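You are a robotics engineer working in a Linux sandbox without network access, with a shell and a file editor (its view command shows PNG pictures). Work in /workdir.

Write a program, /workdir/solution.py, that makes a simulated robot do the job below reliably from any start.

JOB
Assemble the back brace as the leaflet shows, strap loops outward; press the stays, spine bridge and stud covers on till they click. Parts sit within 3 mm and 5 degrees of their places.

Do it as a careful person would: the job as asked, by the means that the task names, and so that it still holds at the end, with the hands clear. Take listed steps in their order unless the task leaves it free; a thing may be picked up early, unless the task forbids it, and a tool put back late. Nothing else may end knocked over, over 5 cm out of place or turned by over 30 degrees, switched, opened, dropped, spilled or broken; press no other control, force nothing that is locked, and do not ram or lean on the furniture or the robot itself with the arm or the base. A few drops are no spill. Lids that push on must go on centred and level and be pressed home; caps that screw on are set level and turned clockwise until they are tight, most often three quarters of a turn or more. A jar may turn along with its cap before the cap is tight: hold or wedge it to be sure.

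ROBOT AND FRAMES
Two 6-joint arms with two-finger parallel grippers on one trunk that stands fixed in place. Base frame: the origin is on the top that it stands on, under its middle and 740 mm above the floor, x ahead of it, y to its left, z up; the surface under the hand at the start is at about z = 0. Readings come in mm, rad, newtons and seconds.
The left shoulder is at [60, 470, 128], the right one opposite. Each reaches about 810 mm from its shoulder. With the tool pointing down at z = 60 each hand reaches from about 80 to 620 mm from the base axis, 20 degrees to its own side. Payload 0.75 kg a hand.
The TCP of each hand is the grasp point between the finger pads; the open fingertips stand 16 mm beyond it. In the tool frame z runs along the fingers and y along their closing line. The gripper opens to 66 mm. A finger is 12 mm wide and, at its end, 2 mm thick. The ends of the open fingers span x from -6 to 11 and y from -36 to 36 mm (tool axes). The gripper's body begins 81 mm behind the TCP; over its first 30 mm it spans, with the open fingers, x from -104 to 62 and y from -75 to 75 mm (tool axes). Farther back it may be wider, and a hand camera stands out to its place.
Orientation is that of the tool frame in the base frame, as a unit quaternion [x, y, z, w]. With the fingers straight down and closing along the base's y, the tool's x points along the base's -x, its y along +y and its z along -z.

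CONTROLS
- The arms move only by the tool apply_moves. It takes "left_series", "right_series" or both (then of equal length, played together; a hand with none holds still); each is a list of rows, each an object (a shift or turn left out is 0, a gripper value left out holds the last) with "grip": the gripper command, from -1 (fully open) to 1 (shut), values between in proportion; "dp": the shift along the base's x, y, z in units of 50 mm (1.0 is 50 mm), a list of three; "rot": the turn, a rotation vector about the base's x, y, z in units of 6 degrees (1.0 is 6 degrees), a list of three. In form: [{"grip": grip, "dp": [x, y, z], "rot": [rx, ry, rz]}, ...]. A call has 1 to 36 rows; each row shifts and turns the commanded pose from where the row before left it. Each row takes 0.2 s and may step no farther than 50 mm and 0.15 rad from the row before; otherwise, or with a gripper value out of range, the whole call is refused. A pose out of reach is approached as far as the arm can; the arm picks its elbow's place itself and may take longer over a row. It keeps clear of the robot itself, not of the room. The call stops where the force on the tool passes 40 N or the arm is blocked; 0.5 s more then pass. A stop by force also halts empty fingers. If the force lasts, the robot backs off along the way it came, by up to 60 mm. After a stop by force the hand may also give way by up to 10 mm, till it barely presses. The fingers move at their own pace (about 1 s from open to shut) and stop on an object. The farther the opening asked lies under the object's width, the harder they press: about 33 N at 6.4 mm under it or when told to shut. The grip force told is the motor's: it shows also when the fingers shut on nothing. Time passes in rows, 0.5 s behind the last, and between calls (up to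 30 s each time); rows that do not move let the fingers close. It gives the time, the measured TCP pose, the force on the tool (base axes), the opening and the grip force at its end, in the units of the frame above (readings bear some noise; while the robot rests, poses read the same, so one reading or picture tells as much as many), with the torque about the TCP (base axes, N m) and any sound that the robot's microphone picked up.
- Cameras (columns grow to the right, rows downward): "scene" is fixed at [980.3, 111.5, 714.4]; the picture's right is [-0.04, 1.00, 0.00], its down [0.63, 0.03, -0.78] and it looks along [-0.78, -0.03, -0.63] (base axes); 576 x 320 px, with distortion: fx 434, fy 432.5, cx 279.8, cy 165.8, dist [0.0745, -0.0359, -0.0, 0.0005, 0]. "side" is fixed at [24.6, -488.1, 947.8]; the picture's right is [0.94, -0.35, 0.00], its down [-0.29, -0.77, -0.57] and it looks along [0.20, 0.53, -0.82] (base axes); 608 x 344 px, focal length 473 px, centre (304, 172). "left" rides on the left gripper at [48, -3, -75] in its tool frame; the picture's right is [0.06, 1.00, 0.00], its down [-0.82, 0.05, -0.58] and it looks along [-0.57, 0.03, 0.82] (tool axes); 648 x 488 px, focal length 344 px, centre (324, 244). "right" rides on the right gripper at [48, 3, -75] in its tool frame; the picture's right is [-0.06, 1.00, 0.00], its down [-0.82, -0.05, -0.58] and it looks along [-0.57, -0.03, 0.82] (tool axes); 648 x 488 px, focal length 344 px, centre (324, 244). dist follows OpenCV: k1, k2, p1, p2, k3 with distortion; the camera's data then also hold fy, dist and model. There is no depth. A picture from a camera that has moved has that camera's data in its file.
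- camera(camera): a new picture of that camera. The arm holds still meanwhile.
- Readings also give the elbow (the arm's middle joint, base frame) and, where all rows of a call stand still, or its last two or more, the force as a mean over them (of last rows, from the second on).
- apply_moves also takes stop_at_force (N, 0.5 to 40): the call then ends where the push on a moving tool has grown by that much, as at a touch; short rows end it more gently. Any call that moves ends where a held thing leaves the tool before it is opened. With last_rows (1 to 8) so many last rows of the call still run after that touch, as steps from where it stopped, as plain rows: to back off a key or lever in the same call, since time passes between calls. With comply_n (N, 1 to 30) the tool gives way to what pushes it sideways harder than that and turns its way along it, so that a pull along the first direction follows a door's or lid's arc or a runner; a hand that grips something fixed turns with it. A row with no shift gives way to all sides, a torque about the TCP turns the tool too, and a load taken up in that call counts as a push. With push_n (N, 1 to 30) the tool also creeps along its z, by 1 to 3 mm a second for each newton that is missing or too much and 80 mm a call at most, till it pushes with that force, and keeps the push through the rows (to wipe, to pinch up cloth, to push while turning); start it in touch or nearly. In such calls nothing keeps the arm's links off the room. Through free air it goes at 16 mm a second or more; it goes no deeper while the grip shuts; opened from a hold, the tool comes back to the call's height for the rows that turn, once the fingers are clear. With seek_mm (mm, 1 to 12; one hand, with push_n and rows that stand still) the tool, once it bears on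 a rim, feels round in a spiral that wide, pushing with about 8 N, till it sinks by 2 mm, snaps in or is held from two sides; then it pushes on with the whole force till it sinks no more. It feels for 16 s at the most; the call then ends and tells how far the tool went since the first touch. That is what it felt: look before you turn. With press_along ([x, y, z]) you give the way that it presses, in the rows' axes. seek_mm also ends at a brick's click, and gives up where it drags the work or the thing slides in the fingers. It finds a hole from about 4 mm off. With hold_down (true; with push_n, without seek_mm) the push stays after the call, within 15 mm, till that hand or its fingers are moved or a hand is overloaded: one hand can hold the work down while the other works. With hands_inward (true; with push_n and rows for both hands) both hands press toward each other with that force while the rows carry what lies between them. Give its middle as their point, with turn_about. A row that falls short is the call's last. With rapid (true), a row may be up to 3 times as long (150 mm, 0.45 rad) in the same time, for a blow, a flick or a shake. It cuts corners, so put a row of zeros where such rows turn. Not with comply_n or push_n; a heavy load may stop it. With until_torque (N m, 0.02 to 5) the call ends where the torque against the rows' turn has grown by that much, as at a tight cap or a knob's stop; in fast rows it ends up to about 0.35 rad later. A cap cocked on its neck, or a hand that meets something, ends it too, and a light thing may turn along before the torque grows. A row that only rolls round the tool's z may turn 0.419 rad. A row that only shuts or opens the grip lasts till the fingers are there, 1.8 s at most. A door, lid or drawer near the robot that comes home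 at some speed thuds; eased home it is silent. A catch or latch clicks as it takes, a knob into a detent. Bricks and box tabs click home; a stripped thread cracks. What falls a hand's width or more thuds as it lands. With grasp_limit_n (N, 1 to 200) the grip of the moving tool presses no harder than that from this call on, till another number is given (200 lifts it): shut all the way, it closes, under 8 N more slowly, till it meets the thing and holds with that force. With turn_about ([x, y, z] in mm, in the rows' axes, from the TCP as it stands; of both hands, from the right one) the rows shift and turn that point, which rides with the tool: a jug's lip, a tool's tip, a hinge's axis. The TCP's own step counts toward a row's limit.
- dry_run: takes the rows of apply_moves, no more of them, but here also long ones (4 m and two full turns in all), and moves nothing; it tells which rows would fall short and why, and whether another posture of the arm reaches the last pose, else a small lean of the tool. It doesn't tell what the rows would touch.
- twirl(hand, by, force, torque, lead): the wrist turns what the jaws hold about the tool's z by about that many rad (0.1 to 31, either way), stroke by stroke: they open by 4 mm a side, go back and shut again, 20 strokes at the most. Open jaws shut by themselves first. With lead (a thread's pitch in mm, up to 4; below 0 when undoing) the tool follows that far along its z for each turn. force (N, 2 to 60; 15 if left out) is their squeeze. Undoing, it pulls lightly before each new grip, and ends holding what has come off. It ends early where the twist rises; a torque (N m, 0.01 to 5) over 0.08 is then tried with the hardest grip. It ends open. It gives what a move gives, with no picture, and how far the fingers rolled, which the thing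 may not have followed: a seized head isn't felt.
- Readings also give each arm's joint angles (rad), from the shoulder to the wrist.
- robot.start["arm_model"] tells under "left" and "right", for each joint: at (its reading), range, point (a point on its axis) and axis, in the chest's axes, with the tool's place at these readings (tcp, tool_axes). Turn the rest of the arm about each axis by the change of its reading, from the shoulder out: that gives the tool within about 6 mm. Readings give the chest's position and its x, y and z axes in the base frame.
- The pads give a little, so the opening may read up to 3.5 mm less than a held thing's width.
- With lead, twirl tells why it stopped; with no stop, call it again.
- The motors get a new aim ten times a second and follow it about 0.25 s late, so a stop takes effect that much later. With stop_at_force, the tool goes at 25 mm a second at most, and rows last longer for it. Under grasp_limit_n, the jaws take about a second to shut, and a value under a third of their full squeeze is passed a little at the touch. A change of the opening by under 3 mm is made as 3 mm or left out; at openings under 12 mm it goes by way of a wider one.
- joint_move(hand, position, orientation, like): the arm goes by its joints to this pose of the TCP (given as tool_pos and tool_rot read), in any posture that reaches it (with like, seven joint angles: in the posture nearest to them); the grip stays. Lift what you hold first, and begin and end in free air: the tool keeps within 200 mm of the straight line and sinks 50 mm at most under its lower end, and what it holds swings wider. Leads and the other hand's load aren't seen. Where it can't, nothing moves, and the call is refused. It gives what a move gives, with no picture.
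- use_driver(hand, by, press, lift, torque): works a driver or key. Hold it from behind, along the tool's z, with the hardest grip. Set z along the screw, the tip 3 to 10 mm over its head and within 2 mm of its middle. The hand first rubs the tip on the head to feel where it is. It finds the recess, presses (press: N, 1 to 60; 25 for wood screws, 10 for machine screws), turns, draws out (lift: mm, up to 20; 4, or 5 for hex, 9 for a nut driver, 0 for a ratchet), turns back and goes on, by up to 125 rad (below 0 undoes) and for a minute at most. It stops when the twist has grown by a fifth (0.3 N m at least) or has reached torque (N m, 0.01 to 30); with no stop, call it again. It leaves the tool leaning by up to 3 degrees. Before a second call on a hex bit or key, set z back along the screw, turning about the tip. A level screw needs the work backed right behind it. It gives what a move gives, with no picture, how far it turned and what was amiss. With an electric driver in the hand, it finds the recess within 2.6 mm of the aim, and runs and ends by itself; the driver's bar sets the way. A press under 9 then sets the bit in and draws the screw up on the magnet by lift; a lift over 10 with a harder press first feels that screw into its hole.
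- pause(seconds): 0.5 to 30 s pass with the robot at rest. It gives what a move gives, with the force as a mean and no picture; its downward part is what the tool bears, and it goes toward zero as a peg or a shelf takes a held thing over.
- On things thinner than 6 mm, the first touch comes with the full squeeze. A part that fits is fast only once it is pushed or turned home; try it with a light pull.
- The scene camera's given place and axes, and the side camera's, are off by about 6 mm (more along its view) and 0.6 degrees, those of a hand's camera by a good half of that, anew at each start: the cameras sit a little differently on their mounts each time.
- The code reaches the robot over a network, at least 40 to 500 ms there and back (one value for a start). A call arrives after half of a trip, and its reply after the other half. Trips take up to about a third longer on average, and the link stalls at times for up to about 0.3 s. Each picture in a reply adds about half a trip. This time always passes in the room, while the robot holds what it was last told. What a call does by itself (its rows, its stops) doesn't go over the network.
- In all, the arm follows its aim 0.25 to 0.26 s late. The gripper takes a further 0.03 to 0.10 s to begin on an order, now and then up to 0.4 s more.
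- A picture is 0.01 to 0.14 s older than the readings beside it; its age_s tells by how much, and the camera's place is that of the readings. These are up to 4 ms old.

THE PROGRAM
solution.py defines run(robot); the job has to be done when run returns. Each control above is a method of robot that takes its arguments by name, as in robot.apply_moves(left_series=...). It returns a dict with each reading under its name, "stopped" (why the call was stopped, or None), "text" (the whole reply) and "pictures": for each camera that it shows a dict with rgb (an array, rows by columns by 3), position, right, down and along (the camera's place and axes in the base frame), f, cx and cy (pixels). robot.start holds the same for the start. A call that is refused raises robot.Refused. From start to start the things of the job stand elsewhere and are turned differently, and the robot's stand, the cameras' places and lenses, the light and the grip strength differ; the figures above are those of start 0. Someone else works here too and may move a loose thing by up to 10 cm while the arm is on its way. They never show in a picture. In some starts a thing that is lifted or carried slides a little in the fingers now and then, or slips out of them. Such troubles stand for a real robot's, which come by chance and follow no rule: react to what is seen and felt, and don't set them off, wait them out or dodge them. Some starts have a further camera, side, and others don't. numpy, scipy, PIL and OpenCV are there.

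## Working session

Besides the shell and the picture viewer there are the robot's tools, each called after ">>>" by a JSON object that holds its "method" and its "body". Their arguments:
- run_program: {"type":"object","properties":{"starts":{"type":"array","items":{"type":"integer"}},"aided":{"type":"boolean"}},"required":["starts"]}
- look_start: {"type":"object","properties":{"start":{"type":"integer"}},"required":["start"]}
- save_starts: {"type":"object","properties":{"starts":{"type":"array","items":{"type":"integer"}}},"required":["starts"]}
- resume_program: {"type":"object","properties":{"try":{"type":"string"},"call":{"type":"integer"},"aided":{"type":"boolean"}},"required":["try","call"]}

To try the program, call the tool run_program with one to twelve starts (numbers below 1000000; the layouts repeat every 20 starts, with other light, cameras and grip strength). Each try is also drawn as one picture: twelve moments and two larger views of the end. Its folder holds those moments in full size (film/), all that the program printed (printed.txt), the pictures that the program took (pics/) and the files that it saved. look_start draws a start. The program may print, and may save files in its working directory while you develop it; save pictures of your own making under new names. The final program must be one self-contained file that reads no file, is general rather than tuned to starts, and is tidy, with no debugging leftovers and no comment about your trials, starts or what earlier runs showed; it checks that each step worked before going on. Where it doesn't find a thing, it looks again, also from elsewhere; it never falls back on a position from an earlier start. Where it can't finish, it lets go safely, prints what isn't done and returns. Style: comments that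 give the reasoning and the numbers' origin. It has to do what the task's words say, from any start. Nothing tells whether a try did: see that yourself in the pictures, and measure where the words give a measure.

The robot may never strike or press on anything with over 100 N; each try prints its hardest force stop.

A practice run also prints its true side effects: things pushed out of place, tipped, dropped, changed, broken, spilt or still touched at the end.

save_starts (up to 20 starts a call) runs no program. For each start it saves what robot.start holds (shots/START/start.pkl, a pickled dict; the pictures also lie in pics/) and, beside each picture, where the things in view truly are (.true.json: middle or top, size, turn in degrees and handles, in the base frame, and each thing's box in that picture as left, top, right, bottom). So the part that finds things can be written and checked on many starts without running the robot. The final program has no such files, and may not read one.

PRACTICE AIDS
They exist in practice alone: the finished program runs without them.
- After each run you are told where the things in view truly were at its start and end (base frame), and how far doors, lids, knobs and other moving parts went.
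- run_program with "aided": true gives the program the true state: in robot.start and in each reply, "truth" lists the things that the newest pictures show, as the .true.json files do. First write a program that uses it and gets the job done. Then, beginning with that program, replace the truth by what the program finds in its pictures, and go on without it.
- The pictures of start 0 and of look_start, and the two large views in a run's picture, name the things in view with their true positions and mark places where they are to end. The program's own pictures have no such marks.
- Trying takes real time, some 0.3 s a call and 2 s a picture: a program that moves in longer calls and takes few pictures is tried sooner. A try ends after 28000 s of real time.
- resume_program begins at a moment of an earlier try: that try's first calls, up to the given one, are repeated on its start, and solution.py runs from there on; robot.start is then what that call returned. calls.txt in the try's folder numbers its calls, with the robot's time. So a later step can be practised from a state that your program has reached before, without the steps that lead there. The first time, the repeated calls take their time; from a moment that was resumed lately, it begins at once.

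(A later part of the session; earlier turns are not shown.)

```bash
cd /workdir; cat src/d_view.py src/e_fingers.py
```

```text
# ----------------------------------------------------------------------------------------------
# Pictures: projecting shapes, and fitting their poses to the edges that are seen.
# ----------------------------------------------------------------------------------------------

class View:
    """A picture of a hand camera with the camera's pose."""

    def __init__(self, picture, camera):
        self.rgb = picture["rgb"]
        self.smooth = cv2.GaussianBlur(self.rgb.astype(np.float32), (0, 0), 0.7)
        self.size = np.array(self.rgb.shape[1::-1])
        self.f = picture["f"]
        self.centre = np.array([picture["cx"], picture["cy"]]) - 0.5  # pixel centres are whole numbers
        self.camera = camera
        self.free = np.ones(self.rgb.shape[:2], bool)  # where the hand itself hides nothing

    def project(self, points, camera=None):
        local = apply(inv(self.camera if camera is None else camera), points)
        return local[..., :2] / np.maximum(local[..., 2:], 1.0) * self.f + self.centre

    def rays(self, pixels):
        flat = (np.asarray(pixels, float) - self.centre) / self.f
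        return np.concatenate([flat, np.ones_like(flat[..., :1])], -1) @ self.camera[:3, :3].T

    def on_plane(self, pixels, z):
        rays = self.rays(pixels)
        return self.camera[:3, 3] + rays * (z - self.camera[2, 3]) / np.minimum(rays[..., 2:], -1e-3)

    def shows(self, pixels, margin=3):
        inside = ((pixels > margin) & (pixels < self.size - 1 - margin)).all(-1)
        at = np.clip(np.rint(pixels), 0, self.size - 1).astype(int)
        return inside & self.free[at[..., 1], at[..., 0]]

    def colours(self, pixels):
        pixels = np.asarray(pixels, np.float32)
        flat = pixels.reshape(-1, pixels.shape[-2], 2)
        values = cv2.remap(self.smooth, flat, None, cv2.INTER_LINEAR, borderMode=cv2.BORDER_REPLICATE)
        return values.reshape(pixels.shape[:-1] + (3,))


def hidden(points, eye, shape, T, margin=0.0):
    """Which points lie behind the shape at pose T, taken wider by the margin."""
    points, eye = apply(inv(T), points), apply(inv(T), eye)
    result = np.zeros(len(points), bool)
    for planes in shape.solids:
        offset = planes[:, 3] - margin * np.hypot(planes[:, 0], planes[:, 1])
        first = planes[:, :3] @ eye + offset
        rate = (points - eye) @ planes[:, :3].T
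        with np.errstate(divide="ignore", invalid="ignore"):
            crossing = -first / rate
        enter = np.where(rate < 0, crossing, 0).max(1)
        leave = np.where(rate >= 0, crossing, 1).min(1)
        result |= enter < np.minimum(leave, 1)
    return result


class Edges:
    """The points on the edges of a shape at pose T that a view should show."""

    def __init__(self, view, shape, T, others=(), camera=None):
        self.camera, self.f = view.camera if camera is None else camera, view.f
        eye = self.camera[:3, 3]
        sight = unit(apply(inv(T), eye) - shape.point)
        face, other = (sight * shape.face).sum(1), (sight * shape.other).sum(1)
        # A crease counts only where the face below it is seen broadly enough to tell the two apart.
        crease = (face > 0) & (other > np.where(shape.crease == shape.mix, 0, 0.2)) & (shape.crease != UNSEEN)
        point, along, outward = apply(T, shape.point), shape.along @ T[:3, :3].T, shape.outward @ T[:3, :3].T
        pixel = view.project(point, self.camera)
        keep = crease | ((face * other < 0) & (shape.mix != UNSEEN))
        keep &= view.shows(pixel) & ((point - eye) @ self.camera[:3, 2] > 20)
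        probe = point + 0.4 * outward + 0.3 * T[:3, 2]
        for body, margin in [((shape, T), 0)] + [(body, 1.2) for body in others]:
            if keep.any():
                keep[keep] = ~hidden(probe[keep], eye, *body, margin)
        normal = unit((view.project(point + 0.1 * along, self.camera) - pixel)[:, ::-1] * [1, -1])
        normal *= np.sign((normal * (view.project(point + 0.1 * outward, self.camera) - pixel)).sum(1))[:, None]
        # Points that crowd into the same few pixels would only repeat one another.
        index, mix = np.flatnonzero(keep), np.where(crease, shape.crease, shape.mix)
        index = np.sort(index[np.unique(np.c_[np.floor(pixel / 3), np.rint(normal * 1.2), mix][index], axis=0, return_index=True)[1]])
        self.point, self.pixel, self.normal, self.mix = point[index], pixel[index], normal[index], mix[index]

    def __len__(self):
        return len(self.point)

    def search(self, view, reach):
        """How steeply each point's mix falls at each whole pixel within reach along its normal."""
        steps = np.arange(-reach - 1, reach + 2)
        line = self.pixel[:, None] + steps[:, None] * self.normal[:, None]
        tangent = (self.normal[:, ::-1] * [1, -1])[:, None]
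        colours = sum(view.colours(line + side * tangent) for side in (-1.0, 0.0, 1.0)) / 3
        values = (colours * MIXES[self.mix][:, None]).sum(-1)
        slope = (values[:, :-2] - values[:, 2:]) / 2
        slope = np.where((self.mix == EITHER)[:, None], np.abs(slope), slope)
        self.steps = steps[1:-1]
        self.slope = np.where(view.shows(line[:, 1:-1], 0), slope, 0)
        # Peaks, placed between the pixels by a parabola.
        before, at, after = self.slope[:, :-2], self.slope[:, 1:-1], self.slope[:, 2:]
        peak = (at >= before) & (at > after) & (at > 1.5) & (before != 0) & (after != 0)
        self.peak_at = self.steps[1:-1] + 0.5 * (before - after) / np.minimum(before - 2 * at + after, -1e-6)
        self.peak_height = np.where(peak, at, 0)

    def match(self, shift, width):
        """The likeliest peak for each point if it is expected `shift` pixels out: miss and weight."""
        miss = self.peak_at - shift[:, None]
        score = self.peak_height ** 0.7 * np.exp(-0.5 * (miss / (1.5 * width + 0.5)) ** 2)
        rows, best = np.arange(len(self)), score.argmax(1)
        height = self.peak_height[rows, best]
        miss = np.where(height > 0, miss[rows, best], 99.0)
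        return miss, height ** 2 / (height ** 2 + 25) / (1 + (miss / width) ** 2) ** 2

    def rates(self, pivot):
        """Pixels along the normals for each mm and rad of a step about the pivot, and each mm of swell."""
        local = apply(inv(self.camera), self.point)
        depth = local[:, 2:]
        pull = np.c_[self.normal, -(self.normal * local[:, :2]).sum(1, keepdims=True) / depth] * self.f / depth
        pull = pull @ self.camera[:3, :3].T
        return np.c_[pull, np.cross(self.point - pivot, pull), self.f / depth]


class Fit:
    """The pose of a shape that suits both the views and what was known before: a guess with its
    covariance.  others are the bodies, (shape, pose) each, that may hide it."""

    NOISE = 0.7  # px; edges are found to 0.15 px, but neighbouring points share their errors

    def __init__(self, views, shape, guess, covariance, others=()):
        self.pose, self.covariance = guess, covariance
        self.count, self.seen, self.support, self.weakest, self.balance = 0, 0, 0.0, 0.0, -np.inf
        prior = block_diag(np.linalg.inv(covariance), shape.swell ** -2)
        step = np.zeros(7)
        for number, widths in enumerate(((4, 3, 2), (2, 1.3, 1), (1, 0.7, 0.6, 0.6))):
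            sets = [(view, Edges(view, shape, self.pose, others)) for view in views]
            sets = [(view, edges) for view, edges in sets if len(edges)]
            if not sets:
                return
            rates = [edges.rates(self.pose[:3, 3]) for _, edges in sets]
            blur = np.sqrt(max(((J[:, :6] @ covariance) * J[:, :6]).sum(1).mean() for J in rates))
            for view, edges in sets:
                edges.search(view, int(np.clip(3.5 * blur + 4, 6, 60)) if number == 0 else 6)
            here, J = np.r_[gap(self.pose, guess), 0], np.vstack(rates)
            step[:6] = self.scan(sets, rates, covariance) if number == 0 and blur > 1 else 0
            for width in widths:
                matches = [edges.match(rate @ step, width * min(1, blur / 2 + 0.5) if width > 1 else width)
                           for (_, edges), rate in zip(sets, rates)]
                miss, weight = (np.concatenate(column) for column in zip(*matches))
                scaled = J.T * weight / max(self.NOISE, width / 2) ** 2
                step += np.linalg.solve(scaled @ J + prior, scaled @ miss - prior @ (here + step))
            self.pose = nudged(self.pose, step[:6])
        self.covariance = np.linalg.inv(scaled @ J + prior)[:6, :6]
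        self.information = np.linalg.inv(self.covariance) - prior[:6, :6]
        self.sets, self.miss, self.weight, self.swell = sets, miss, weight, step[6]  #DEBUG
        met = np.abs(miss) < 1.2
        self.count, self.seen, self.support = len(met), int(met.sum()), met.mean()
        # Points met closely less the others; unlike the support, this does not favour a plainer shape.
        self.balance = (2 / (1 + miss ** 4) - 1).sum()
        # A bar's long sides say nothing of a shift along it, so the support is also taken for the
        # one direction in which it is least.  The two misses that weigh most are put down to chance.
        rest = J[np.argsort((J @ np.linalg.inv(J.T @ J + prior) * J).sum(1) * ~met)[:-2]]
        self.weakest = np.linalg.eigvals(np.linalg.solve(rest.T @ rest + prior, J[met].T @ J[met] + prior)).real.min()

    @property
    def good(self):
        """Things that are there meet 0.75 to 1 of their edge points, chance meets up to 0.4."""
        return self.support > 0.5 and self.weakest > 0.25 and self.seen > 12

    @property
    def quality(self):
        return (self.support + self.weakest) / 2

    def scan(self, sets, rates, covariance):
        """Tries steps all over the range of doubt, so that the fit starts at the right edges."""
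        J = np.vstack(rates)[:, :6]
        root = np.linalg.cholesky(covariance)
        _, gain, axes = np.linalg.svd(J @ root / np.sqrt(len(J)), full_matrices=False)
        basis = root @ axes.T  # one standard deviation each; they move the edges by `gain` pixels
        random = np.random.default_rng(0)
        best, radius = np.zeros((1, len(gain))), np.full(len(gain), 1.3)
        for blur in np.geomspace(max(1.2, gain[0] / 4), 1.2, 3):
            trials = np.repeat(best, 1500 // len(best), 0)
            trials = np.vstack([best, trials + random.normal(size=trials.shape) * radius])
            score = -0.004 * len(J) * (trials ** 2).sum(1)
            for (_, edges), rate in zip(sets, rates):
                near = np.exp(-0.5 * ((edges.steps[:, None, None] - edges.peak_at) / blur) ** 2)
                table = (near * edges.peak_height / (edges.peak_height + 8)).max(2)
                at = np.rint(trials @ (rate[:, :6] @ basis).T).astype(int) - edges.steps[0]
                score += table[np.clip(at, 0, len(table) - 1), np.arange(len(edges))].sum(1)
            best = trials[np.argsort(-score)[:10]]
            radius = np.minimum(radius * 0.7, blur / np.maximum(gain, 1e-6))
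        return basis @ best[0]


# ----------------------------------------------------------------------------------------------
# The fingers in the hand camera's picture.
# ----------------------------------------------------------------------------------------------

# A finger's contour as its camera sees it: tool x, distance outside half the opening, tool z.  It
# runs down the back of the finger, across the tip and up the pad (measured by the parallax between
# several openings; the tip is 16 mm beyond the TCP, as the robot's data say).
FINGER = np.array([[19.5, 26.2, -39.6], [8.55, 1.8, 16], [8.6, 0.05, 16], [-1.2, 0, 15.8], [-18, 4.6, -29.6]])
# The round root of the finger, which fills the sides of the picture when the jaws are nearly shut.
FINGER_ROOT = np.array([[29, 8, -49.3], [29, 60, -49.3], [10, 60, -62], [10, 8, -62]])
TIP = np.array([3.7, 0, 16])  # middle between the two fingertips, in the tool frame


def finger_points(points, opening, side):
    return (points + Y * opening / 2) * [1, side, 1]


def finger_shape(opening):
    shape = Shape()
    for side in (-1, 1):
        line = finger_points(FINGER, opening, side)
        for a, b, outward in zip(line, line[1:], (X, X, -side * Y, -side * Y)):
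            shape.edge(a, b, -Z, Z, outward, DARK)
    return shape.finish()


def free_of_fingers(view, mount, opening):
    """The pixels that the fingers leave free; mount is the camera's pose in the tool frame."""
    covered = np.zeros(view.free.shape, np.uint8)
    for side in (-1, 1):
        line = view.project(finger_points(FINGER, opening, side), mount)
        back, pad = (line[i] + 1500 * unit(line[i] - line[j]) for i, j in ((0, 1), (4, 3)))
        root = view.project(finger_points(FINGER_ROOT, opening, side), mount)
        for outline in (np.vstack([back, line, pad, [pad + [side * 2000, 0]]]), root):
            cv2.fillPoly(covered, [np.rint(outline).astype(np.int32)], 1)
    return cv2.dilate(covered, np.ones((7, 7), np.uint8)) == 0
```

```bash
cd /workdir; cat src/f_arm.py
```

```text
# ----------------------------------------------------------------------------------------------
# An arm: its kinematics, what its readings get wrong, and moves that allow for its friction.
# ----------------------------------------------------------------------------------------------

DOWN = np.diag([-1.0, 1.0, -1.0])  # fingers straight down, closing along y
FULL_OPENING = 66.0
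WRIST_FOLD, WRIST_REACH = 215.0, 566.0  # shoulder to wrist; the controller gives about 180 to 575
MAST_BERTH = 85.0  # the mast's radius of 22, half the wrist's width of 90, and some room
HOVER = 70.0  # fingertips' height for a close look; the studs reach 39 mm
RUN_IN = 26.0  # mm that Arm.settle needs above its target
ROW_SHIFT, ROW_TURN = 35.0, 0.135  # below the 50 mm and 0.15 rad that a row may step
# A moving joint trails its command by its friction over its stiffness, and all rest a little off
# it for their weight (rad, shoulder to wrist; read off slow sweeps to and fro).
FRICTION = np.array([4.5, 11.5, 7.0, 4.0, 2.5, 5.0]) / 1000
STIFFNESS = np.array([43, 265, 227, 10.4, 37, 10.4]) * 1000  # N mm for each rad
DROOP = np.array([0.0, 0.039, 0.033, 0.1, 0.05, 0.0]) / 1000  # rad for each mm of the gripper's lever


class Trouble(Exception):
    """A step went wrong in a way that a fresh look and another try may mend."""


def orthonormal(columns):
    left, _, right = np.linalg.svd(np.transpose(columns))
    return left @ right


def leaning(yaw=0.0, pitch=0.0):
    """Tool axes, turned by yaw from DOWN, with the fingertips swung away from the camera by pitch."""
    return rot(Z * yaw) @ rot(-Y * pitch) @ DOWN


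def turning(axes, points, about):
    """The step of a pose at `about` for a unit turn round each axis: one column each."""
    return np.vstack([np.cross(axes, about - points).T, np.transpose(axes)])


def shifting(pivot, about):
    """Turns a step of a body about the pivot into the same step about another point."""
    return np.c_[np.eye(6, 3), turning(np.eye(3), pivot, about)]


class Chain:
    """The six joints as robot.start["arm_model"] gives them."""

    def __init__(self, model, chest):
        self.used = [i for i, (low, high) in enumerate(model["range"]) if low < high]
        self.at, self.range, self.points, self.axes = (
            np.array(model[key], float)[self.used] for key in ("at", "range", "point", "axis"))
        self.points, self.axes = self.points + chest, unit(self.axes)
        self.tool = pose(np.add(model["tcp"], chest), orthonormal(model["tool_axes"]))
        self.shoulder = self.points[1]
        self.wrist = apply(inv(self.tool), self.points[4])

    def forward(self, joints):
        """The tool's pose, and each joint's axis and a point on it."""
        T, axes, points = np.eye(4), np.empty((6, 3)), np.empty((6, 3))
        for i, (axis, point) in enumerate(zip(self.axes, self.points)):
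            axes[i], points[i] = T[:3, :3] @ axis, apply(T, point)
            turn = rot(axis * (joints[i] - self.at[i]))
            T = T @ pose(point - turn @ point, turn)
        return T @ self.tool, axes, points

    def inverse(self, target, joints):
        """Newton's method from the given joints on."""
        for _ in range(40):
            T, axes, points = self.forward(joints)
            step = np.linalg.solve(turning(axes, points, T[:3, 3]), gap(target, T))
            largest = np.abs(step).max()
            joints = joints + step * min(1, 0.4 / max(largest, 1e-9))
            if largest < 1e-4:
                return joints
        raise Trouble("the arm cannot reach where it has to go")

    def stretch(self, target):
        return np.linalg.norm(apply(target, self.wrist) - self.shoulder)

    def posture(self, target):
        """The joints that reach the pose with the elbow up."""
        out, now = apply(target, self.wrist) - self.shoulder, self.points[4] - self.shoulder
        swing = wrap(np.arctan2(out[1], out[0]) - np.arctan2(now[1], now[0]))
        joints = self.at + np.eye(6)[0] * swing * self.axes[0, 2]
        T, axes, _ = self.forward(joints)
        joints[5] += wrap(yaw_of(target) - yaw_of(T)) * np.sign(axes[5, 2])
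        joints = self.inverse(target, joints)
        joints[5] = wrap(joints[5])
        return joints

    def within(self, joints, margin):
        return ((joints > self.range[:, 0] + margin) & (joints < self.range[:, 1] - margin)).all()

    def reaches(self, target):
        """Whether the pose can be planned for, with enough to spare for corrections."""
        out = (apply(target, self.wrist) - self.shoulder)[:2]
        # The mast stands at the origin, and the arm's links pass over the line from shoulder to wrist.
        berth = np.linalg.norm(self.shoulder[:2] + out * np.clip(-self.shoulder[:2] @ out / (out @ out), 0, 1))
        if berth > MAST_BERTH and WRIST_FOLD < self.stretch(target) <= WRIST_REACH + 4:
            with contextlib.suppress(Trouble):
                joints = self.posture(target)
                return self.within(joints, 0.12) and joints[4] > 0.5  # a straight wrist steers badly
        return False


class Arm:
    """Poses are true ones, in the frame in which the panel is located, unless they are called read."""

    # Unknown at the start: the joints' zeros (the robot's data give 2 to 6 degrees in all), where
    # the arm stands from the panel, and what the fingers leave open about the camera's mount.
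    PRIOR = np.diag(1 / np.r_[(np.array([0.1, 1.5, 1.5, 3.0, 2.5, 3.0]) * DEG) ** 2,
                              np.diag(spread(40, 40, 6, 0.4, 0.4, 6)), np.diag(spread(0.4, 0.4, 0.6, 0.2, 0.2, 0.2))])
    UNEXPLAINED = spread(0.2, 0.2, 0.2, 0.06, 0.06, 0.06)  # of the camera's pose, once these are known

    def __init__(self, robot, hand):
        self.robot, self.hand = robot, hand
        self.side = 1 if hand == "left" else -1
        start = robot.start
        self.chain = Chain(start["arm_model"][hand], np.array(start["chest position"]))
        self.base = np.eye(4)  # the robot's base frame in the world frame, roughly
        self.errors, self.covariance = np.zeros(18), np.linalg.inv(self.PRIOR)
        self.sightings = []
        self.clicks = 0
        self.astray = False  # whether the commanded pose is another than the rows add up to
        self.joints = self.chain.at
        self.note(start)
        self.find_mount(start["pictures"].get(hand) or robot.camera(camera=hand)["pictures"][hand])
        self.drift, self.friction = np.zeros(6), FRICTION
        self.take_aim()

    # Readings and their errors.

    def call(self, control, **arguments):
        try:
            reply = getattr(self.robot, control)(**arguments)
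        except self.robot.Refused as refusal:
            raise Trouble(f"the robot refused: {refusal}") from None
        self.clicks += any(sound in str(reply.get("heard")) for sound in ("snap", "click"))
        self.astray |= "out of reach" in reply["text"]
        if self.hand + "_tool_pos" in reply:
            self.note(reply)
        return reply

    def note(self, reply):
        read = pose(reply[self.hand + "_tool_pos"], Rotation.from_quat(reply[self.hand + "_tool_rot"]).as_matrix())
        self.joints = self.chain.inverse(read, np.array(reply[self.hand + "_joint angles"])[self.chain.used])
        self.opening = reply[self.hand + "_grip_width"]
        self.force = np.array(reply[self.hand + "_force"])
        self.reply = reply  #DEBUG

    def stand(self):
        shoulder = pose(self.chain.shoulder)
        return nudged(self.base @ shoulder, self.errors[6:12]) @ inv(shoulder)

    def tool(self, joints=None):
        return self.stand() @ self.chain.forward((self.joints if joints is None else joints) + self.errors[:6])[0]

    def rates(self, joints, about):
        """The step of a pose that rides with the tool at `about`, for a unit turn of each joint."""
        _, axes, points = self.chain.forward(joints + self.errors[:6])
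        stand = self.stand()
        return turning(axes @ stand[:3, :3].T, apply(stand, points), about)

    def solve(self, target, near=None):
        """The readings at which the tool truly has that pose."""
        target = inv(self.stand()) @ target
        return (self.chain.posture(target) if near is None else self.chain.inverse(target, near + self.errors[:6])) - self.errors[:6]

    def reaches(self, target):
        return self.chain.reaches(inv(self.stand()) @ target)

    def stretch(self, target):
        return self.chain.stretch(inv(self.stand()) @ target)

    def shoulder(self):
        return apply(self.stand(), self.chain.shoulder)

    def overhead(self, T, height):
        """T with the fingertips at least that high, drawn toward the shoulder if the reach demands it."""
        T = raised(T, max(height - apply(T, TIP)[2], 0))
        inward = unit((self.shoulder() - T[:3, 3]) * [1, 1, 0])
        for _ in range(100):
            if self.stretch(T) > WRIST_REACH + 4:
                T = pose(2 * inward) @ T
            else:
                break
        return T

    def hover(self, tool):
        """Where to look from before going to that pose.  Drawn back along its own axis, a leaning
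        hand keeps the spot in the picture."""
        height = max(HOVER - apply(tool, TIP)[2], RUN_IN)
        return self.overhead(tool @ pose(Z * height / min(tool[2, 2], -0.6)), HOVER)

    # The camera.

    def find_mount(self, picture):
        """The camera's true pose on the gripper, from where it sees the fingers."""
        camera = pose(picture["position"], orthonormal([picture[key] for key in ("right", "down", "along")]))
        self.read_mount = inv(self.chain.forward(self.joints)[0]) @ camera
        guess = inv(self.read_mount)
        lever = shifting(np.zeros(3), guess[:3, 3])
        fit = Fit([View(picture, np.eye(4))], finger_shape(self.opening), guess,
                  lever @ spread(2.2, 2.2, 4.5, 0.35, 0.35, 0.35) @ lever.T)
        self.finger_mount = inv(fit.pose)

    def camera(self, joints):
        """The camera's pose, and its step for each of the unknown errors."""
        tool = self.tool(joints)
        camera = tool @ nudged(self.finger_mount, self.errors[12:])
        about = camera[:3, 3]
        stand = shifting(self.shoulder(), about)
        return camera, np.c_[self.rates(joints, about), stand, np.kron(np.eye(2), tool[:3, :3])]

    def look(self):
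        picture = self.call("camera", camera=self.hand)["pictures"][self.hand]
        camera = pose(picture["position"], orthonormal([picture[key] for key in ("right", "down", "along")]))
        joints = self.chain.inverse(camera @ inv(self.read_mount), self.joints)
        view = View(picture, self.camera(joints)[0])
        view.arm, view.joints, view.opening = self, joints, self.opening
        view.free = free_of_fingers(view, self.finger_mount, self.opening)
        return view

    def sight(self, view, guess=None):
        """Fits the panel to a view.  Returns the fit and the camera's pose that it implies.
         A guess is a camera pose and its covariance about the world's origin."""
        camera, rates = self.camera(view.joints)
        if guess is None:
            lever = shifting(camera[:3, 3], np.zeros(3))
            guess = camera, lever @ (rates @ self.covariance @ rates.T + 2 * self.UNEXPLAINED) @ lever.T
        view.camera = guess[0]
        fit = Fit([view], PANEL, np.eye(4), guess[1])
        view.camera = camera
        return fit, inv(fit.pose) @ guess[0]

    def learn(self, view, fit, camera):
        """Adds a sighting and solves for the errors again, from all sightings so far."""
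        lever = shifting(camera[:3, 3], np.zeros(3))
        information = lever.T @ fit.information @ lever
        information = np.linalg.solve(np.eye(6) + information @ self.UNEXPLAINED, information)
        self.sightings.append((view.joints, camera, information))
        for _ in range(4):
            normal, pull = self.PRIOR.copy(), -self.PRIOR @ self.errors
            for joints, seen, information in self.sightings:
                expected, rates = self.camera(joints)
                miss = gap(seen, expected)
                weight = 1 if seen is camera and _ < 2 else 1 / (1 + miss @ information @ miss / 20)
                normal += weight * rates.T @ information @ rates
                pull += weight * rates.T @ information @ miss
            self.covariance = np.linalg.inv(normal)
            self.errors = self.errors + self.covariance @ pull
        view.camera = self.camera(view.joints)[0]

    # Moving.

    def sag(self, joints):
        """How far each joint rests off its command, for the weight that hangs from it."""
        return self.drift - DROOP * self.rates(joints, apply(self.tool(joints), -120 * Z))[2]

    def take_aim(self):
        """Rows count from the commanded pose, which is unknown at the start and after a row has been
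        stopped or has fallen short.  A move by joints to where the arm stands anyway sets it."""
        self.astray = False
        self.command = self.joints - self.sag(self.joints)
        self.aim = self.chain.forward(self.command)[0]
        like = np.zeros(7)
        like[self.chain.used] = self.command
        with contextlib.suppress(Trouble):  # the aim is then some mm out, which the drift takes up
            self.call("joint_move", hand=self.hand, position=list(self.aim[:3, 3]), like=list(like),
                      orientation=list(Rotation.from_matrix(self.aim[:3, :3]).as_quat()))

    def rows(self, rows):
        return self.call("apply_moves", **{self.hand + "_series": rows})

    def send(self, commands, opening=None, rest=1, shift=ROW_SHIFT):
        """Takes the commanded joints through the given ones."""
        rows = []
        for command in commands:
            change, pace = command - self.command, 0
            for joints in np.linspace(self.command, command, 5):
                T, axes, points = self.chain.forward(joints)
                step = turning(axes, points, T[:3, 3]) @ change
                pace = max(pace, np.linalg.norm(step[:3]) / shift, np.linalg.norm(step[3:]) / ROW_TURN)
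            count = int(max(pace, np.abs(change).max() / ROW_TURN)) + 1
            for joints in np.linspace(self.command, command, count + 1)[1:]:
                aim = self.chain.forward(joints)[0]
                step = gap(aim, self.aim)
                rows.append({"dp": list(step[:3] / 50), "rot": list(step[3:] / (6 * DEG))})
                self.aim = aim
            self.command = command
        rows += [{} for _ in range(rest)]
        if opening is not None:
            rows[0]["grip"] = 1 - 2 * opening / FULL_OPENING
        for first in range(0, len(rows), 36):
            stopped = self.rows(rows[first:first + 36])["stopped"]
            if stopped:
                self.rows([{"dp": [0, 0, 0.3]}] * 2 + [{}])  # a move by joints has to begin in free air
                self.take_aim()
                raise Trouble(f"the {self.hand} arm was stopped: {stopped}")

    def follow(self, path, **options):
        """Takes the readings through the given joints: each command leads by its joint's friction."""
        commands, before = [], self.joints
        for joints in path:
            went, before = joints - before, joints
            commands.append(joints - self.sag(joints) + self.friction * np.clip(went / (0.3 * FRICTION), -1, 1))
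        self.send(commands, **options)
        miss = np.clip(self.joints - path[-1], -0.008, 0.008) * (np.abs(went) > 2 * FRICTION)
        self.drift = self.drift + 0.15 * miss
        self.friction = np.clip(self.friction - 0.1 * miss * np.sign(went), FRICTION / 2, FRICTION * 2)

    def straight(self, target, pitch=20.0):
        """Joints along the straight line from the tool to the target."""
        start, path = self.tool(), [self.joints]
        step = gap(target, start)
        count = int(np.linalg.norm(step[:3]) / pitch) + 1
        for share in np.arange(1, count + 1) / count:
            path.append(self.solve(nudged(start, step * share), path[-1]))
        return path[1:]

    def slide(self, target, **options):
        self.follow(self.straight(target), **options)

    def miss(self, target, point):
        return apply(target, point) - apply(self.tool(), point)

    def sink(self, depth, target=None, point=TIP, gain=0.5):
        """A short step down, steering a point of the tool toward its place in the target pose.

        Going down keeps shoulder, elbow and wrist sliding, so they follow small corrections; the
        controller scatters their aims by half a millimetre, hence the gain.  The other joints
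        stand still, and are taken across their play only where they are out."""
        now = self.tool()
        rates = self.rates(self.joints, apply(now, point))
        across = unit(rates[:3, 0])
        miss = np.zeros(3) if target is None else self.miss(target, point) * [1, 1, 0]
        shift = gain * (miss - across * (miss @ across)) - Z * depth
        change = np.linalg.solve(rates, np.r_[shift, 0, 0, 0])
        command = self.command + change
        turns = np.zeros(6)
        if abs(miss @ across) > 0.25:
            turns[0] = miss @ across / np.linalg.norm(rates[:3, 0])
        yaw = 0 if target is None else gap(target, now)[5] - turns[0] * rates[5, 0]
        if abs(yaw) > 0.25 * DEG:
            turns[5] = yaw / rates[5, 5]
        still = [0, 3, 5]
        turns += change * (np.abs(change) > 0.001)
        command[still] = (self.joints - self.sag(self.joints) + turns + 0.8 * self.friction * np.sign(turns))[still]
        self.send([command], shift=2.0)

    def settle(self, target, point=TIP, steps=4):
        """Comes down on the target in steps of 2.5 mm."""
        final = self.solve(target, self.joints)
        above = self.solve(raised(target, 2.5 * steps), final)
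        self.follow([self.solve(raised(target, 2.5 * steps + 14), above)], rest=0)
        self.follow([above], shift=6.0)
        for left in range(steps, 0, -1):
            self.sink(max(1.6, -self.miss(target, point)[2] / left), target, point, 0.8 if left == steps else 0.5)
            if self.miss(target, point)[2] > -0.8:
                break
        return self.miss(target, point)

    def lower(self, target, point=TIP, entry=0.0, stop=0.0):
        """Comes down to `stop` mm above the target, or till something bears about 5 N (the arm gives
        0.9 N for each mm that it lags), and returns the height that is left.  Below the entry the
        work guides the hand, so it is steered no longer."""
        self.settle(raised(target, entry + 3), point)
        lag, height = 0.0, -self.miss(target, point)[2]
        while height > stop + 0.6 and lag < (5.5 if self.force[2] > 3.5 else 9):
            guided = height < entry - 3.5
            depth = np.clip(height - stop, 2, 4) if guided and lag < 1.5 else 2.0
            self.sink(depth, None if guided else target, point)
            before, height = height, -self.miss(target, point)[2]
            lag = max(lag + depth - (before - height), 0)
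            self.debug_trace(self.miss(target, point))  #DEBUG
        return height

    def relax(self):
        """Takes back whatever the arm bears on."""
        self.follow([self.joints], shift=8.0)

    def jaws(self, opening):
        self.rows([{"grip": 1 - 2 * opening / FULL_OPENING}])

    def push(self, joints, force):
        """Bears straight down at those joints' pose.  The arm is a spring that is softer in some
        directions than in others, so each joint is commanded past them by its own share."""
        torques = -force * self.rates(joints, apply(self.tool(joints), TIP))[2]
        self.send([joints - self.sag(joints) + torques / STIFFNESS], shift=4.0)

    def press(self, forces):
        """Bears down with these forces in turn till something clicks.  A push that is not straight
        does not get the work home, and a stretched arm is so stiff along its length that a millimetre
        makes 8 N; so wherever the fingertips stray, the next push aims back.  From 30 N on it also
        rocks a little, which frees both the work and the joints' friction."""
        start = aim = self.tool()
        joints, short = self.joints, 0.0
        rock = unit(np.cross(self.rates(joints, start[:3, 3])[:3, 0], Z))
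        for force in forces:
            if self.clicks:
                break
            rock = -rock
            joints = self.solve(pose(rock * (force >= 30)) @ aim, joints)
            self.push(joints, force + short)
            short = np.clip(short + 0.6 * (force - self.force[2]), -8, 8)
            aim = pose(0.7 * self.miss(start, TIP) * [1, 1, 0]) @ aim
            self.debug_trace(np.r_[self.force.round(), self.miss(start, TIP)])  #DEBUG
```

```bash
cd /workdir; cat src/g_room.py src/h_find.py
```

```text
# ----------------------------------------------------------------------------------------------
# Room for the hand: a map of heights, one cell to the mm.
# ----------------------------------------------------------------------------------------------

MAP_CORNER, MAP_CELLS = np.array([-520, -680]), np.array([800, 1360])
BASKET_HEIGHT = 101.0  # triangulated, as is the leaflet's lean of 30 degrees
LEAFLET_LEAN = 30 * DEG
MAST = ((47, 50), (34, 150), (22, 900))  # radius and height of its foot, clamp and pole
ARM_FOOT = ((108, 15), (72, 170))


def cells(points):
    at = np.clip(np.rint(points[..., :2]).astype(int) - MAP_CORNER, 0, MAP_CELLS - 1)
    return at[..., 0], at[..., 1]


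def columns(shape, T):
    """For each solid of a body, the whole mm that it covers: x, y, lowest and highest z."""
    for planes, corners in zip(shape.solids, shape.corners):
        corners = apply(T, corners)
        spans = (np.arange(np.floor(low), high + 1) for low, high in zip(corners.min(0)[:2], corners.max(0)))
        flat = np.stack(np.meshgrid(*spans), -1).reshape(-1, 2)
        normals = planes[:, :3] @ T[:3, :3].T
        rise = np.where(np.abs(normals[:, 2]) < 1e-6, 1e-6, normals[:, 2])
        z = (normals @ T[:3, 3] - planes[:, 3] - flat @ normals[:, :2].T + 1e-3) / rise
        low, high = z[:, rise < 0].max(1), z[:, rise > 0].min(1)
        yield np.c_[flat, low, high][high > low]


def stamped(heights, bodies):
    heights = heights.copy()
    for body in bodies:
        for block in columns(*body):
            heights[cells(block)] = np.maximum(heights[cells(block)], block[:, 3])
    return heights


def underside(kind, pitch=2):
    blocks = np.vstack(list(columns(kind.shape, np.eye(4))))
    points = blocks[(blocks[:, :2] % pitch == 0).all(1), :3]
    return points - Z * points[:, 2].min()


def resting(kind, x, y, yaw, heights):
    """The pose in which the part lies as low as the things under it allow."""
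    points = apply(level(0, 0, 0, yaw), underside(kind))
    lift = heights[cells(points + [x, y, 0])] - points[:, 2]
    # The pull toward level settles a part whose middle lies just over an edge.
    z, *slopes = linprog([1, 0.3, 0.3, 0.3, 0.3], -np.c_[np.ones(len(points)), points[:, :2], -points[:, :2]], -lift).x
    up = unit([slopes[2] - slopes[0], slopes[3] - slopes[1], 1])
    return pose((x, y, z), rot(unit(np.cross(Z, up)) * np.arccos(up[2])) @ rot(Z * yaw))


def tall_things(base, shoulders, basket):
    """Heights of the robot's mast and feet, the basket and the leaflet.  The strip behind the board
    is kept clear as if the leaflet stood all along it."""
    shape = Shape()
    for centre, drums in [((0, 0, 0), MAST)] + [(shoulder, ARM_FOOT) for shoulder in shoulders]:
        for radius, height in drums:
            shape.prism(circle(radius, *apply(base, centre)[:2]), 0, height, None)
    if basket is not None:
        shape.prism(basket, 0, BASKET_HEIGHT, None)
    behind = np.arange(MAP_CELLS[0]) + MAP_CORNER[0] - BOARD[:, 0].max() - 2
    leaflet = np.repeat(np.maximum(behind / np.tan(LEAFLET_LEAN), 0)[:, None], MAP_CELLS[1], 1)
    return stamped(leaflet.astype(np.float32), [(shape, np.eye(4))])


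def hand_points():
    """Points on one finger (y counts from its pad) and on the rest of the hand, in the tool frame.
    Measured in the other hand's pictures; they agree with the spans in the robot's data."""
    finger = []
    for z in np.r_[16:-10:-2, -10:-74:-6]:
        front, back, outside = (np.interp(-z, [-16, 40, 52, 73], values) for values in
                                ([-1.2, -25, -31, -26], [8.6, 22, 29, 26], [1.8, 27, 28, 28]))
        finger += [(x, y, z) for x in np.linspace(front, back, int((back - front) / 4) + 2)
                   for y in np.linspace(0, outside, int(outside / 6) + 2)]
    body = []
    boxes = (((-33, 28), (-77, 77), (-100, -73)),  # the fingers' rail
             ((25, 62), (-15, 15), (-95, -70)),  # camera
             ((-106, -30), (-38, 38), (-133, -90)),  # the housing in front
             ((-38, 25), (-45, 45), (-220, -100)))  # wrist
    for box in boxes:
        grid = np.stack(np.meshgrid(*(np.linspace(a, b, (b - a) // 9 + 2) for a, b in box)), -1).reshape(-1, 3)
        body.append(grid[np.isin(grid[:, 0], box[0]) | np.isin(grid[:, 1], box[1]) | (grid[:, 2] == box[2][1])])
    return np.array(finger), np.vstack(body)


FINGER_POINTS, BODY_POINTS = hand_points()


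def hand_at(opening):
    return np.vstack([finger_points(FINGER_POINTS, opening, side) for side in (-1, 1)] + [BODY_POINTS])


class Room:
    MARGINS = (1.5, 3.0, 5.0)  # mm to the side; the first is three times the arm's usual miss

    def __init__(self, heights):
        self.heights = heights
        x, y = np.mgrid[-5:6, -5:6]
        self.widened = [cv2.dilate(heights, (np.hypot(x, y) <= margin).astype(np.uint8)) for margin in self.MARGINS]

    def margin(self, points, above=0.6):
        """The widest of the margins that the points keep, or 0.  The map has no overhangs, so the
        way straight up from there is as free."""
        at = cells(points)
        free = [margin for margin, heights in zip(self.MARGINS, self.widened) if (points[:, 2] - heights[at]).min() > above]
        return max(free, default=0)
# ----------------------------------------------------------------------------------------------
# Finding things that may lie anywhere.
# ----------------------------------------------------------------------------------------------

def dark_spots(view):
    """Where small round spots lie at the panel's height that hold less blue than their surroundings."""
    blue = np.log(view.smooth[..., 2] + 8)
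    spots = []
    for size in (1.6, 2.6, 4.2):  # px; a vent is 5 to 16 px wide from 400 to 120 mm
        inner = cv2.GaussianBlur(blue, (0, 0), size * 0.6)
        ring = np.rint(circle(2.6 * size, corners=10)).astype(int)
        depth = np.min([np.roll(inner, (y, x), (0, 1)) for x, y in ring], 0) - inner
        rows, columns = np.nonzero((depth > 0.08) & (depth == cv2.dilate(depth, np.ones((7, 7)))) & view.free)
        spots += [(depth[r, c], c, r) for r, c in zip(rows, columns)]
    found = []
    for _, column, row in sorted(spots, reverse=True):
        point = view.on_plane([column, row], PANEL_TOP)
        if np.linalg.norm(point - view.camera[:3, 3]) < 520 and all(np.hypot(*(point[:2] - p)) > 6 for p in found):
            found.append(point[:2])
    return np.array(found[:120]).reshape(-1, 2)


def similarity(model, seen):
    """Factor and origin that take points, given as complex numbers, onto others."""
    centred = model - model.mean()
    factor = np.vdot(centred, seen) / np.vdot(centred, centred)
    return factor, seen.mean() - factor * model.mean()


def panel_guesses(view):
    """Camera poses in the world frame under which the panel's two rows of vents meet such spots."""
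    spots = dark_spots(view) @ [1, 1j]
    vents = VENTS @ [1, 1j]
    ranked = {}
    for a, b in itertools.permutations(spots, 2):
        if abs(abs(b - a) / 32 - 1) > 0.14:  # a tilt of some degrees changes the scale so much
            continue
        for first in vents[:5]:
            scale, centre = (b - a) / 32, a - first * (b - a) / 32
            for limit in (6, 4, 3):
                distance = np.abs(spots - (centre + scale * vents)[:, None])
                met = distance.min(1) < limit
                if met.sum() < 6:
                    break
                scale, centre = similarity(vents[met], spots[distance.argmin(1)[met]])
            else:
                if min(met[:7].sum(), met[7:].sum()) >= 2:
                    key = (round(centre.real / 8), round(centre.imag / 8), round(np.angle(scale) / 0.3))
                    ranked[key] = met.sum(), VENTS[met], spots[distance.argmin(1)[met]]
    guesses = []
    for _, model, seen in sorted(ranked.values(), key=lambda entry: -entry[0])[:5]:
        pixels = view.project(np.c_[seen.real, seen.imag, np.full(len(seen), PANEL_TOP)])
        lens = np.array([[view.f, 0, view.centre[0]], [0, view.f, view.centre[1]], [0, 0, 1]])
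        for sign in (1, -1):  # the vents look the same from either end
            points = np.c_[sign * model, np.full(len(model), PANEL_TOP)]
            scale, centre = similarity(sign * model @ [1, 1j], seen)
            rough = inv(view.camera) @ level(centre.real, centre.imag, 0, np.angle(scale))
            turn, shift = cv2.solvePnPRefineLM(points, pixels, lens, None, rotvec(rough[:3, :3]), rough[:3, 3].copy())
            guesses.append(inv(pose(shift.ravel(), rot(turn))))
    return guesses


def find_panel(view):
    """The panel's fit in a view of an arm that is not yet calibrated, and the camera's pose."""
    best = None
    for camera in panel_guesses(view):
        if np.linalg.norm(camera[2, :3] - view.camera[2, :3]) > 12 * DEG:
            continue
        fit, camera = view.arm.sight(view, guess=(camera, spread(1, 1, 4, 1.5, 1.5, 1)))
        if fit.seen > 120 and fit.support > 0.65 and (best is None or fit.support > best[0].support):
            best = fit, camera
    return best


ALIKE = np.array([9, 9, 2, 0.04, 0.04, 9])  # poses that differ by less lead a fit to the same end
CELL = 2.0  # mm; the thinnest part is seven cells wide


def seen_from_above(views, z):
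    """The views laid onto the plane at that height, each cell from the view that is most nearly
    above it: the cells' places, their colours' logarithms, and that view's number (or -1)."""
    points = np.stack(np.meshgrid(*(np.arange(0, n, CELL) for n in MAP_CELLS), z, indexing="ij"), -1)[:, :, 0]
    points[..., :2] += MAP_CORNER
    steepest, source = np.full(points.shape[:2], 0.45), np.full(points.shape[:2], -1)
    colours = np.full(points.shape, 150, np.float32)
    for number, view in enumerate(views):
        pixels, sight = view.project(points), unit(points - view.camera[:3, 3])
        better = view.shows(pixels) & (sight @ view.camera[:3, 2] > 0.3) & (-sight[..., 2] > steepest)
        colours[better], steepest[better], source[better] = view.colours(pixels)[better], -sight[better, 2], number
    return points, np.log(colours + 8), source


def tinted(logs, tint):
    """Measures in which each colour stands out from board, table and panel.  They are differences
    of logarithms, so that the light's strength and cast only add a constant."""
    red, green, blue = np.moveaxis(logs, -1, 0)
    return {PURPLE: (red + blue) / 2 - green, ORANGE: red - blue, WHITE: 2 * logs.min(-1) - logs.max(-1),
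            DARK: -logs.max(-1) - np.maximum(red - green, 0)}[tint]


def coloured(views, part):
    """Whether the part's top has its colour, since mere edges may be those of what lies under its
    place.  Stays, pulleys and caps stand out from a picture's median by over 0.4, the broad parts,
    which glare, by over 0.3; the board's label, which has a stay's outline, by 0.2."""
    ring = apply(part.pose, np.c_[circle(0.36) * part.kind.size[:2], np.full(24, part.kind.size[2])])
    values = []
    for view in views:
        pixels = view.project(ring)
        usual = np.median(tinted(np.log(view.smooth[::8, ::8] + 8), part.kind.tint)[view.free[::8, ::8]])
        values += list(tinted(np.log(view.colours(pixels) + 8), part.kind.tint)[view.shows(pixels)] - usual)
    return bool(values) and np.median(values) > (0.2 if part.kind.size[1] > 30 else 0.3)


def find_basket(views):
    """A rectangle round the green basket at the height of its rim, or None.  Its far end is seldom
    in the views, so it is taken to reach 50 mm farther than it is seen."""
    points, logs, _ = seen_from_above(views, BASKET_HEIGHT)
    green = (tinted(logs, PURPLE) < -0.45).astype(np.uint8)  # the basket has about -0.9, the table -0.15
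    green = cv2.morphologyEx(green, cv2.MORPH_OPEN, np.ones((2, 2), np.uint8))
    count, labels, stats, _ = cv2.connectedComponentsWithStats(cv2.dilate(green, np.ones((9, 9), np.uint8)))
    if count < 2 or stats[1:, cv2.CC_STAT_AREA].max() < 1000:
        return None
    inside = points[(labels == 1 + stats[1:, cv2.CC_STAT_AREA].argmax()) & (green > 0), :2]
    (x0, y0), (x1, y1) = inside.min(0) - CELL / 2, inside.max(0) + CELL / 2
    return rectangle(x0, x1 + 50, y0, y1)


def likeness(values, kind):
    """For each cell, how well the part's outline parts its colour from that around it (the
    difference of the means over the scatter), at the best yaw; and that yaw."""
    length, width, _ = kind.size
    values = cv2.medianBlur(values - np.median(values), 5)  # wipes out pins, holes, rails and thin shadows
    reach = int(np.hypot(length, width) / 2 / CELL) + 6
    x, y = np.mgrid[-reach:reach + 1, -reach:reach + 1] * CELL
    best, yaws = np.zeros_like(values), np.zeros_like(values)
    for yaw in np.arange(0, np.pi, 5 * DEG) if kind.turns else [0]:
        along, across = x * np.cos(yaw) + y * np.sin(yaw), y * np.cos(yaw) - x * np.sin(yaw)
        out = np.maximum(np.abs(along) - length / 2, np.abs(across) - width / 2) if kind.turns else np.hypot(x, y) - width / 2
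        moments = []
        for zone in (out < -2, (out > 4) & (out < 9)):
            mean, square = (cv2.filter2D(v, -1, zone.astype(np.float32) / zone.sum()) for v in (values, values ** 2))
            moments += [mean, np.maximum(square - mean ** 2, 0)]
        score = (moments[0] - moments[2]) / np.sqrt(moments[1] + moments[3] + 0.01)
        yaws[score > best] = yaw
        best = np.maximum(best, score)
    return best, yaws


def doubt(T, sigmas, pivot=None):
    """Covariance of the pose T from standard deviations along and about its own axes."""
    lever = shifting(T[:3, 3] if pivot is None else pivot, T[:3, 3]) @ np.kron(np.eye(2), T[:3, :3])
    return lever @ spread(*sigmas) @ lever.T


def fit_lying(views, kind, x, y, yaw, ground, others, shift=3.0, turn=3.0, before=None):
    """Fits a part that lies at about that place.  What it rests on gives its height and tilt better
    than a picture can; next to an edge there are several ways for it to lie, and each is tried, as
    is the pose that it had before.  A tilted pose is freer to fit by chance and has to fit better."""
    def among(T, poses):
        return any(np.abs(gap(T, other) / ALIKE).max() < 1 for other in poses)

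    before, guesses, fits = [] if before is None else [before], [], []
    rests = [pose((-dx, -dy, 0)) @ resting(kind, x + dx, y + dy, yaw, ground) for dx, dy in ((0, 0), (4, 0), (-4, 0), (0, 4), (0, -4))]
    for T in rests + before:
        if not among(T, guesses):
            guesses.append(T)
            free = 1 if tilt_of(T) < 0.01 else 3 if tilt_of(T) < 0.2 else 20
            fit = Fit(views, kind.shape, T, doubt(T, (shift, shift, 0.5 * free ** 0.5, 0.4 * free, 0.4 * free, turn)), others)
            fits.append((fit.support - 0.03 * np.log(free) + 0.1 * among(T, before), fit))
    return max(fits, key=lambda entry: entry[0])[1]


def fit_stance(views, kind, x, y, yaw, ground, others, **options):
    """Fits a part as it is thought to lie, and if that leaves doubt, in all its stances.  Of so many
    fits one may do well by chance, so it has to do clearly better.  Returns its kind and the fit."""
    flips = (0, np.pi) if kind.turns == 1 and "before" not in options else (0,)
    best = max((fit_lying(views, kind, x, y, yaw + flip, ground, others, **options) for flip in flips), key=lambda fit: fit.balance)
    fits = [(best.balance + 0.1 * best.count, kind, best)]
    if best.support < 0.9 and len(kind.stances) > 1:
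        for stance in kind.stances:
            for angle in np.arange(0, 360 / stance.turns, 30) * DEG if stance.turns else [0]:
                fit = fit_lying(views, stance, x, y, angle, ground, others, turn=10.0)
                if fit.good and fit.support > 0.65:
                    fits.append((fit.balance, stance, fit))
    return max(fits, key=lambda entry: entry[0])[1:]


def nearest(views, point):
    return sorted(views, key=lambda view: np.linalg.norm(view.camera[:3, 3] - point))[:4]


def around(parts, point):
    """The bodies that could hide something at that point."""
    return [(PANEL, np.eye(4))] + [part.body for part in parts if np.linalg.norm(part.pose[:3, 3] - point) < 150]


def covered(points, part):
    return (np.abs(apply(inv(part.pose), points)[..., :2]) < np.array(part.kind.size[:2]) / 2 + 4).all(-1)


def mistaken(part, known):
    """Whether what was taken for a part is only one of the known ones, seen again."""
    return any(other.kind.tint == part.kind.tint and covered(part.pose[:3, 3], other) and part.pose[2, 3] < other.top + 1
               and (not part.kind.upright.turns or abs(part.pose[:3, 0] @ other.pose[:3, 1]) < 0.25) for other in known)


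def fit_propped(views, kind, T, eye, others):
    """Fits a part that was seen from the eye to lie as at T, but may be propped up on anything: that
    shifts its ends along the lines of sight."""
    ray = unit(T[:3, 3] - eye)
    side = unit(np.cross(ray, T[:3, 0]))
    fit = Fit(views, kind.shape, T, doubt(pose(T[:3, 3], np.c_[np.cross(side, ray), side, ray]), (3, 3, 10, 12, 10, 3)), others)
    return Fit(views, kind.shape, fit.pose, doubt(fit.pose, (2, 2, 2, 5, 3, 2)), others)


class Search:
    """Finds a loose part for each of the wanted kinds, besides the known parts.  Suspects are the
    spots at which a part was thought to be but could not be taken."""

    HEIGHT = 15.0  # about the middle of the heights at which parts lie

    def __init__(self, views, wanted, known, suspects):
        self.views, self.wanted, self.known, self.suspects = views, list(wanted), known, suspects
        self.found, self.doubtful = [], []

    def admits(self, part):
        return (part.kind.upright in self.wanted and not mistaken(part, self.known + self.found)
                and coloured(nearest(self.views, part.pose[:3, 3]), part))

    def take(self, part):
        self.found.append(part)
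        self.wanted.remove(part.kind.upright)

    def offer(self, kind, fit, likely=True):
        """Takes a clear fit at once.  The others have to wait till nothing better has turned up."""
        part = Part(kind, fit.pose)
        if fit.good and self.admits(part):
            letdowns = sum(np.linalg.norm(spot - fit.pose[:3, 3]) < 12 for spot in self.suspects)
            if (likely or fit.balance > 200) and fit.quality > 0.6 and not letdowns:
                self.take(part)
            else:
                self.doubtful.append((max(fit.balance, 1) / 2 ** letdowns, part))

    def examine(self, kind, point, yaw, view, ground):
        """The kind and fit that best suit what the view shows at that point."""
        views, others = nearest(self.views, point), around(self.known + self.found, point)
        middle = resting(kind, *point[:2], yaw, ground)[2, 3] + kind.size[2] / 2
        x, y, _ = view.on_plane(view.project(point), middle)
        options = [fit_stance(views, kind, x, y, yaw, ground, others)]
        if options[0][1].quality < 0.75:
            for flip in (0, np.pi) if kind.turns == 1 else (0,):
                T = level(x, y, middle - kind.size[2] / 2, yaw + flip)
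                fit = fit_propped(views, kind, T, view.camera[:3, 3], others)
                if fit.quality > max(options[0][1].quality + 0.1, 0.5):
                    options.append((kind, fit))
        return max(options, key=lambda option: option[1].balance)

    def comb(self, ground, tall):
        """Goes through the places whose colours look like a part that is still wanted, the likeliest
        first.  Parts that lie level in the open score over 1.6, propped ones down to half of that."""
        points, logs, source = seen_from_above(self.views, self.HEIGHT)
        scores, yaws = {}, {}
        for kind in set(self.wanted):
            scores[kind], yaws[kind] = likeness(tinted(logs, kind.tint), kind)
            scores[kind][(source < 0) | (tall[cells(points)] > 8) | (np.abs(points[..., 1]) > 560)] = 0
        struck = []
        for _ in range(70):
            for part in self.known + self.found:
                if part not in struck:
                    struck.append(part)
                    on_top = covered(points, part) & (ground[cells(points)] < part.top + 1)
                    for kind, score in scores.items():
                        score[on_top & (kind.tint == part.kind.tint)] = 0
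            first = max(self.wanted, key=lambda kind: scores[kind].max(), default=None)
            if first is None or scores[first].max() < 0.5:
                break
            distance = np.linalg.norm(points - points.reshape(-1, 3)[scores[first].argmax()], axis=-1)
            options = []
            # A short part also suits one end of a longer one of its colour, so they are fitted side by side.
            for kind in {kind for kind in self.wanted if kind.tint == first.tint and kind.size[0] >= first.size[0]}:
                near = scores[kind] * (distance <= min((kind.size[0] - first.size[0]) / 2, 25))
                cell = np.unravel_index(near.argmax(), near.shape)
                if near[cell] > 0.5:
                    options.append(self.examine(kind, points[cell], yaws[kind][cell], self.views[source[cell]], ground))
                    self_debug(options[-1][0], points[cell], near[cell], options[-1][1], self)  #DEBUG
            self.offer(*max(options, key=lambda option: (option[1].good, option[1].balance)), likely=scores[first].max() > 1.6)
            scores[first][distance < 6 + first.size[0] / 6] = 0
        for _, part in sorted(self.doubtful, key=lambda entry: -entry[0]):
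            if self.admits(part):
                self.take(part)


def self_debug(*a): pass  #DEBUG
```

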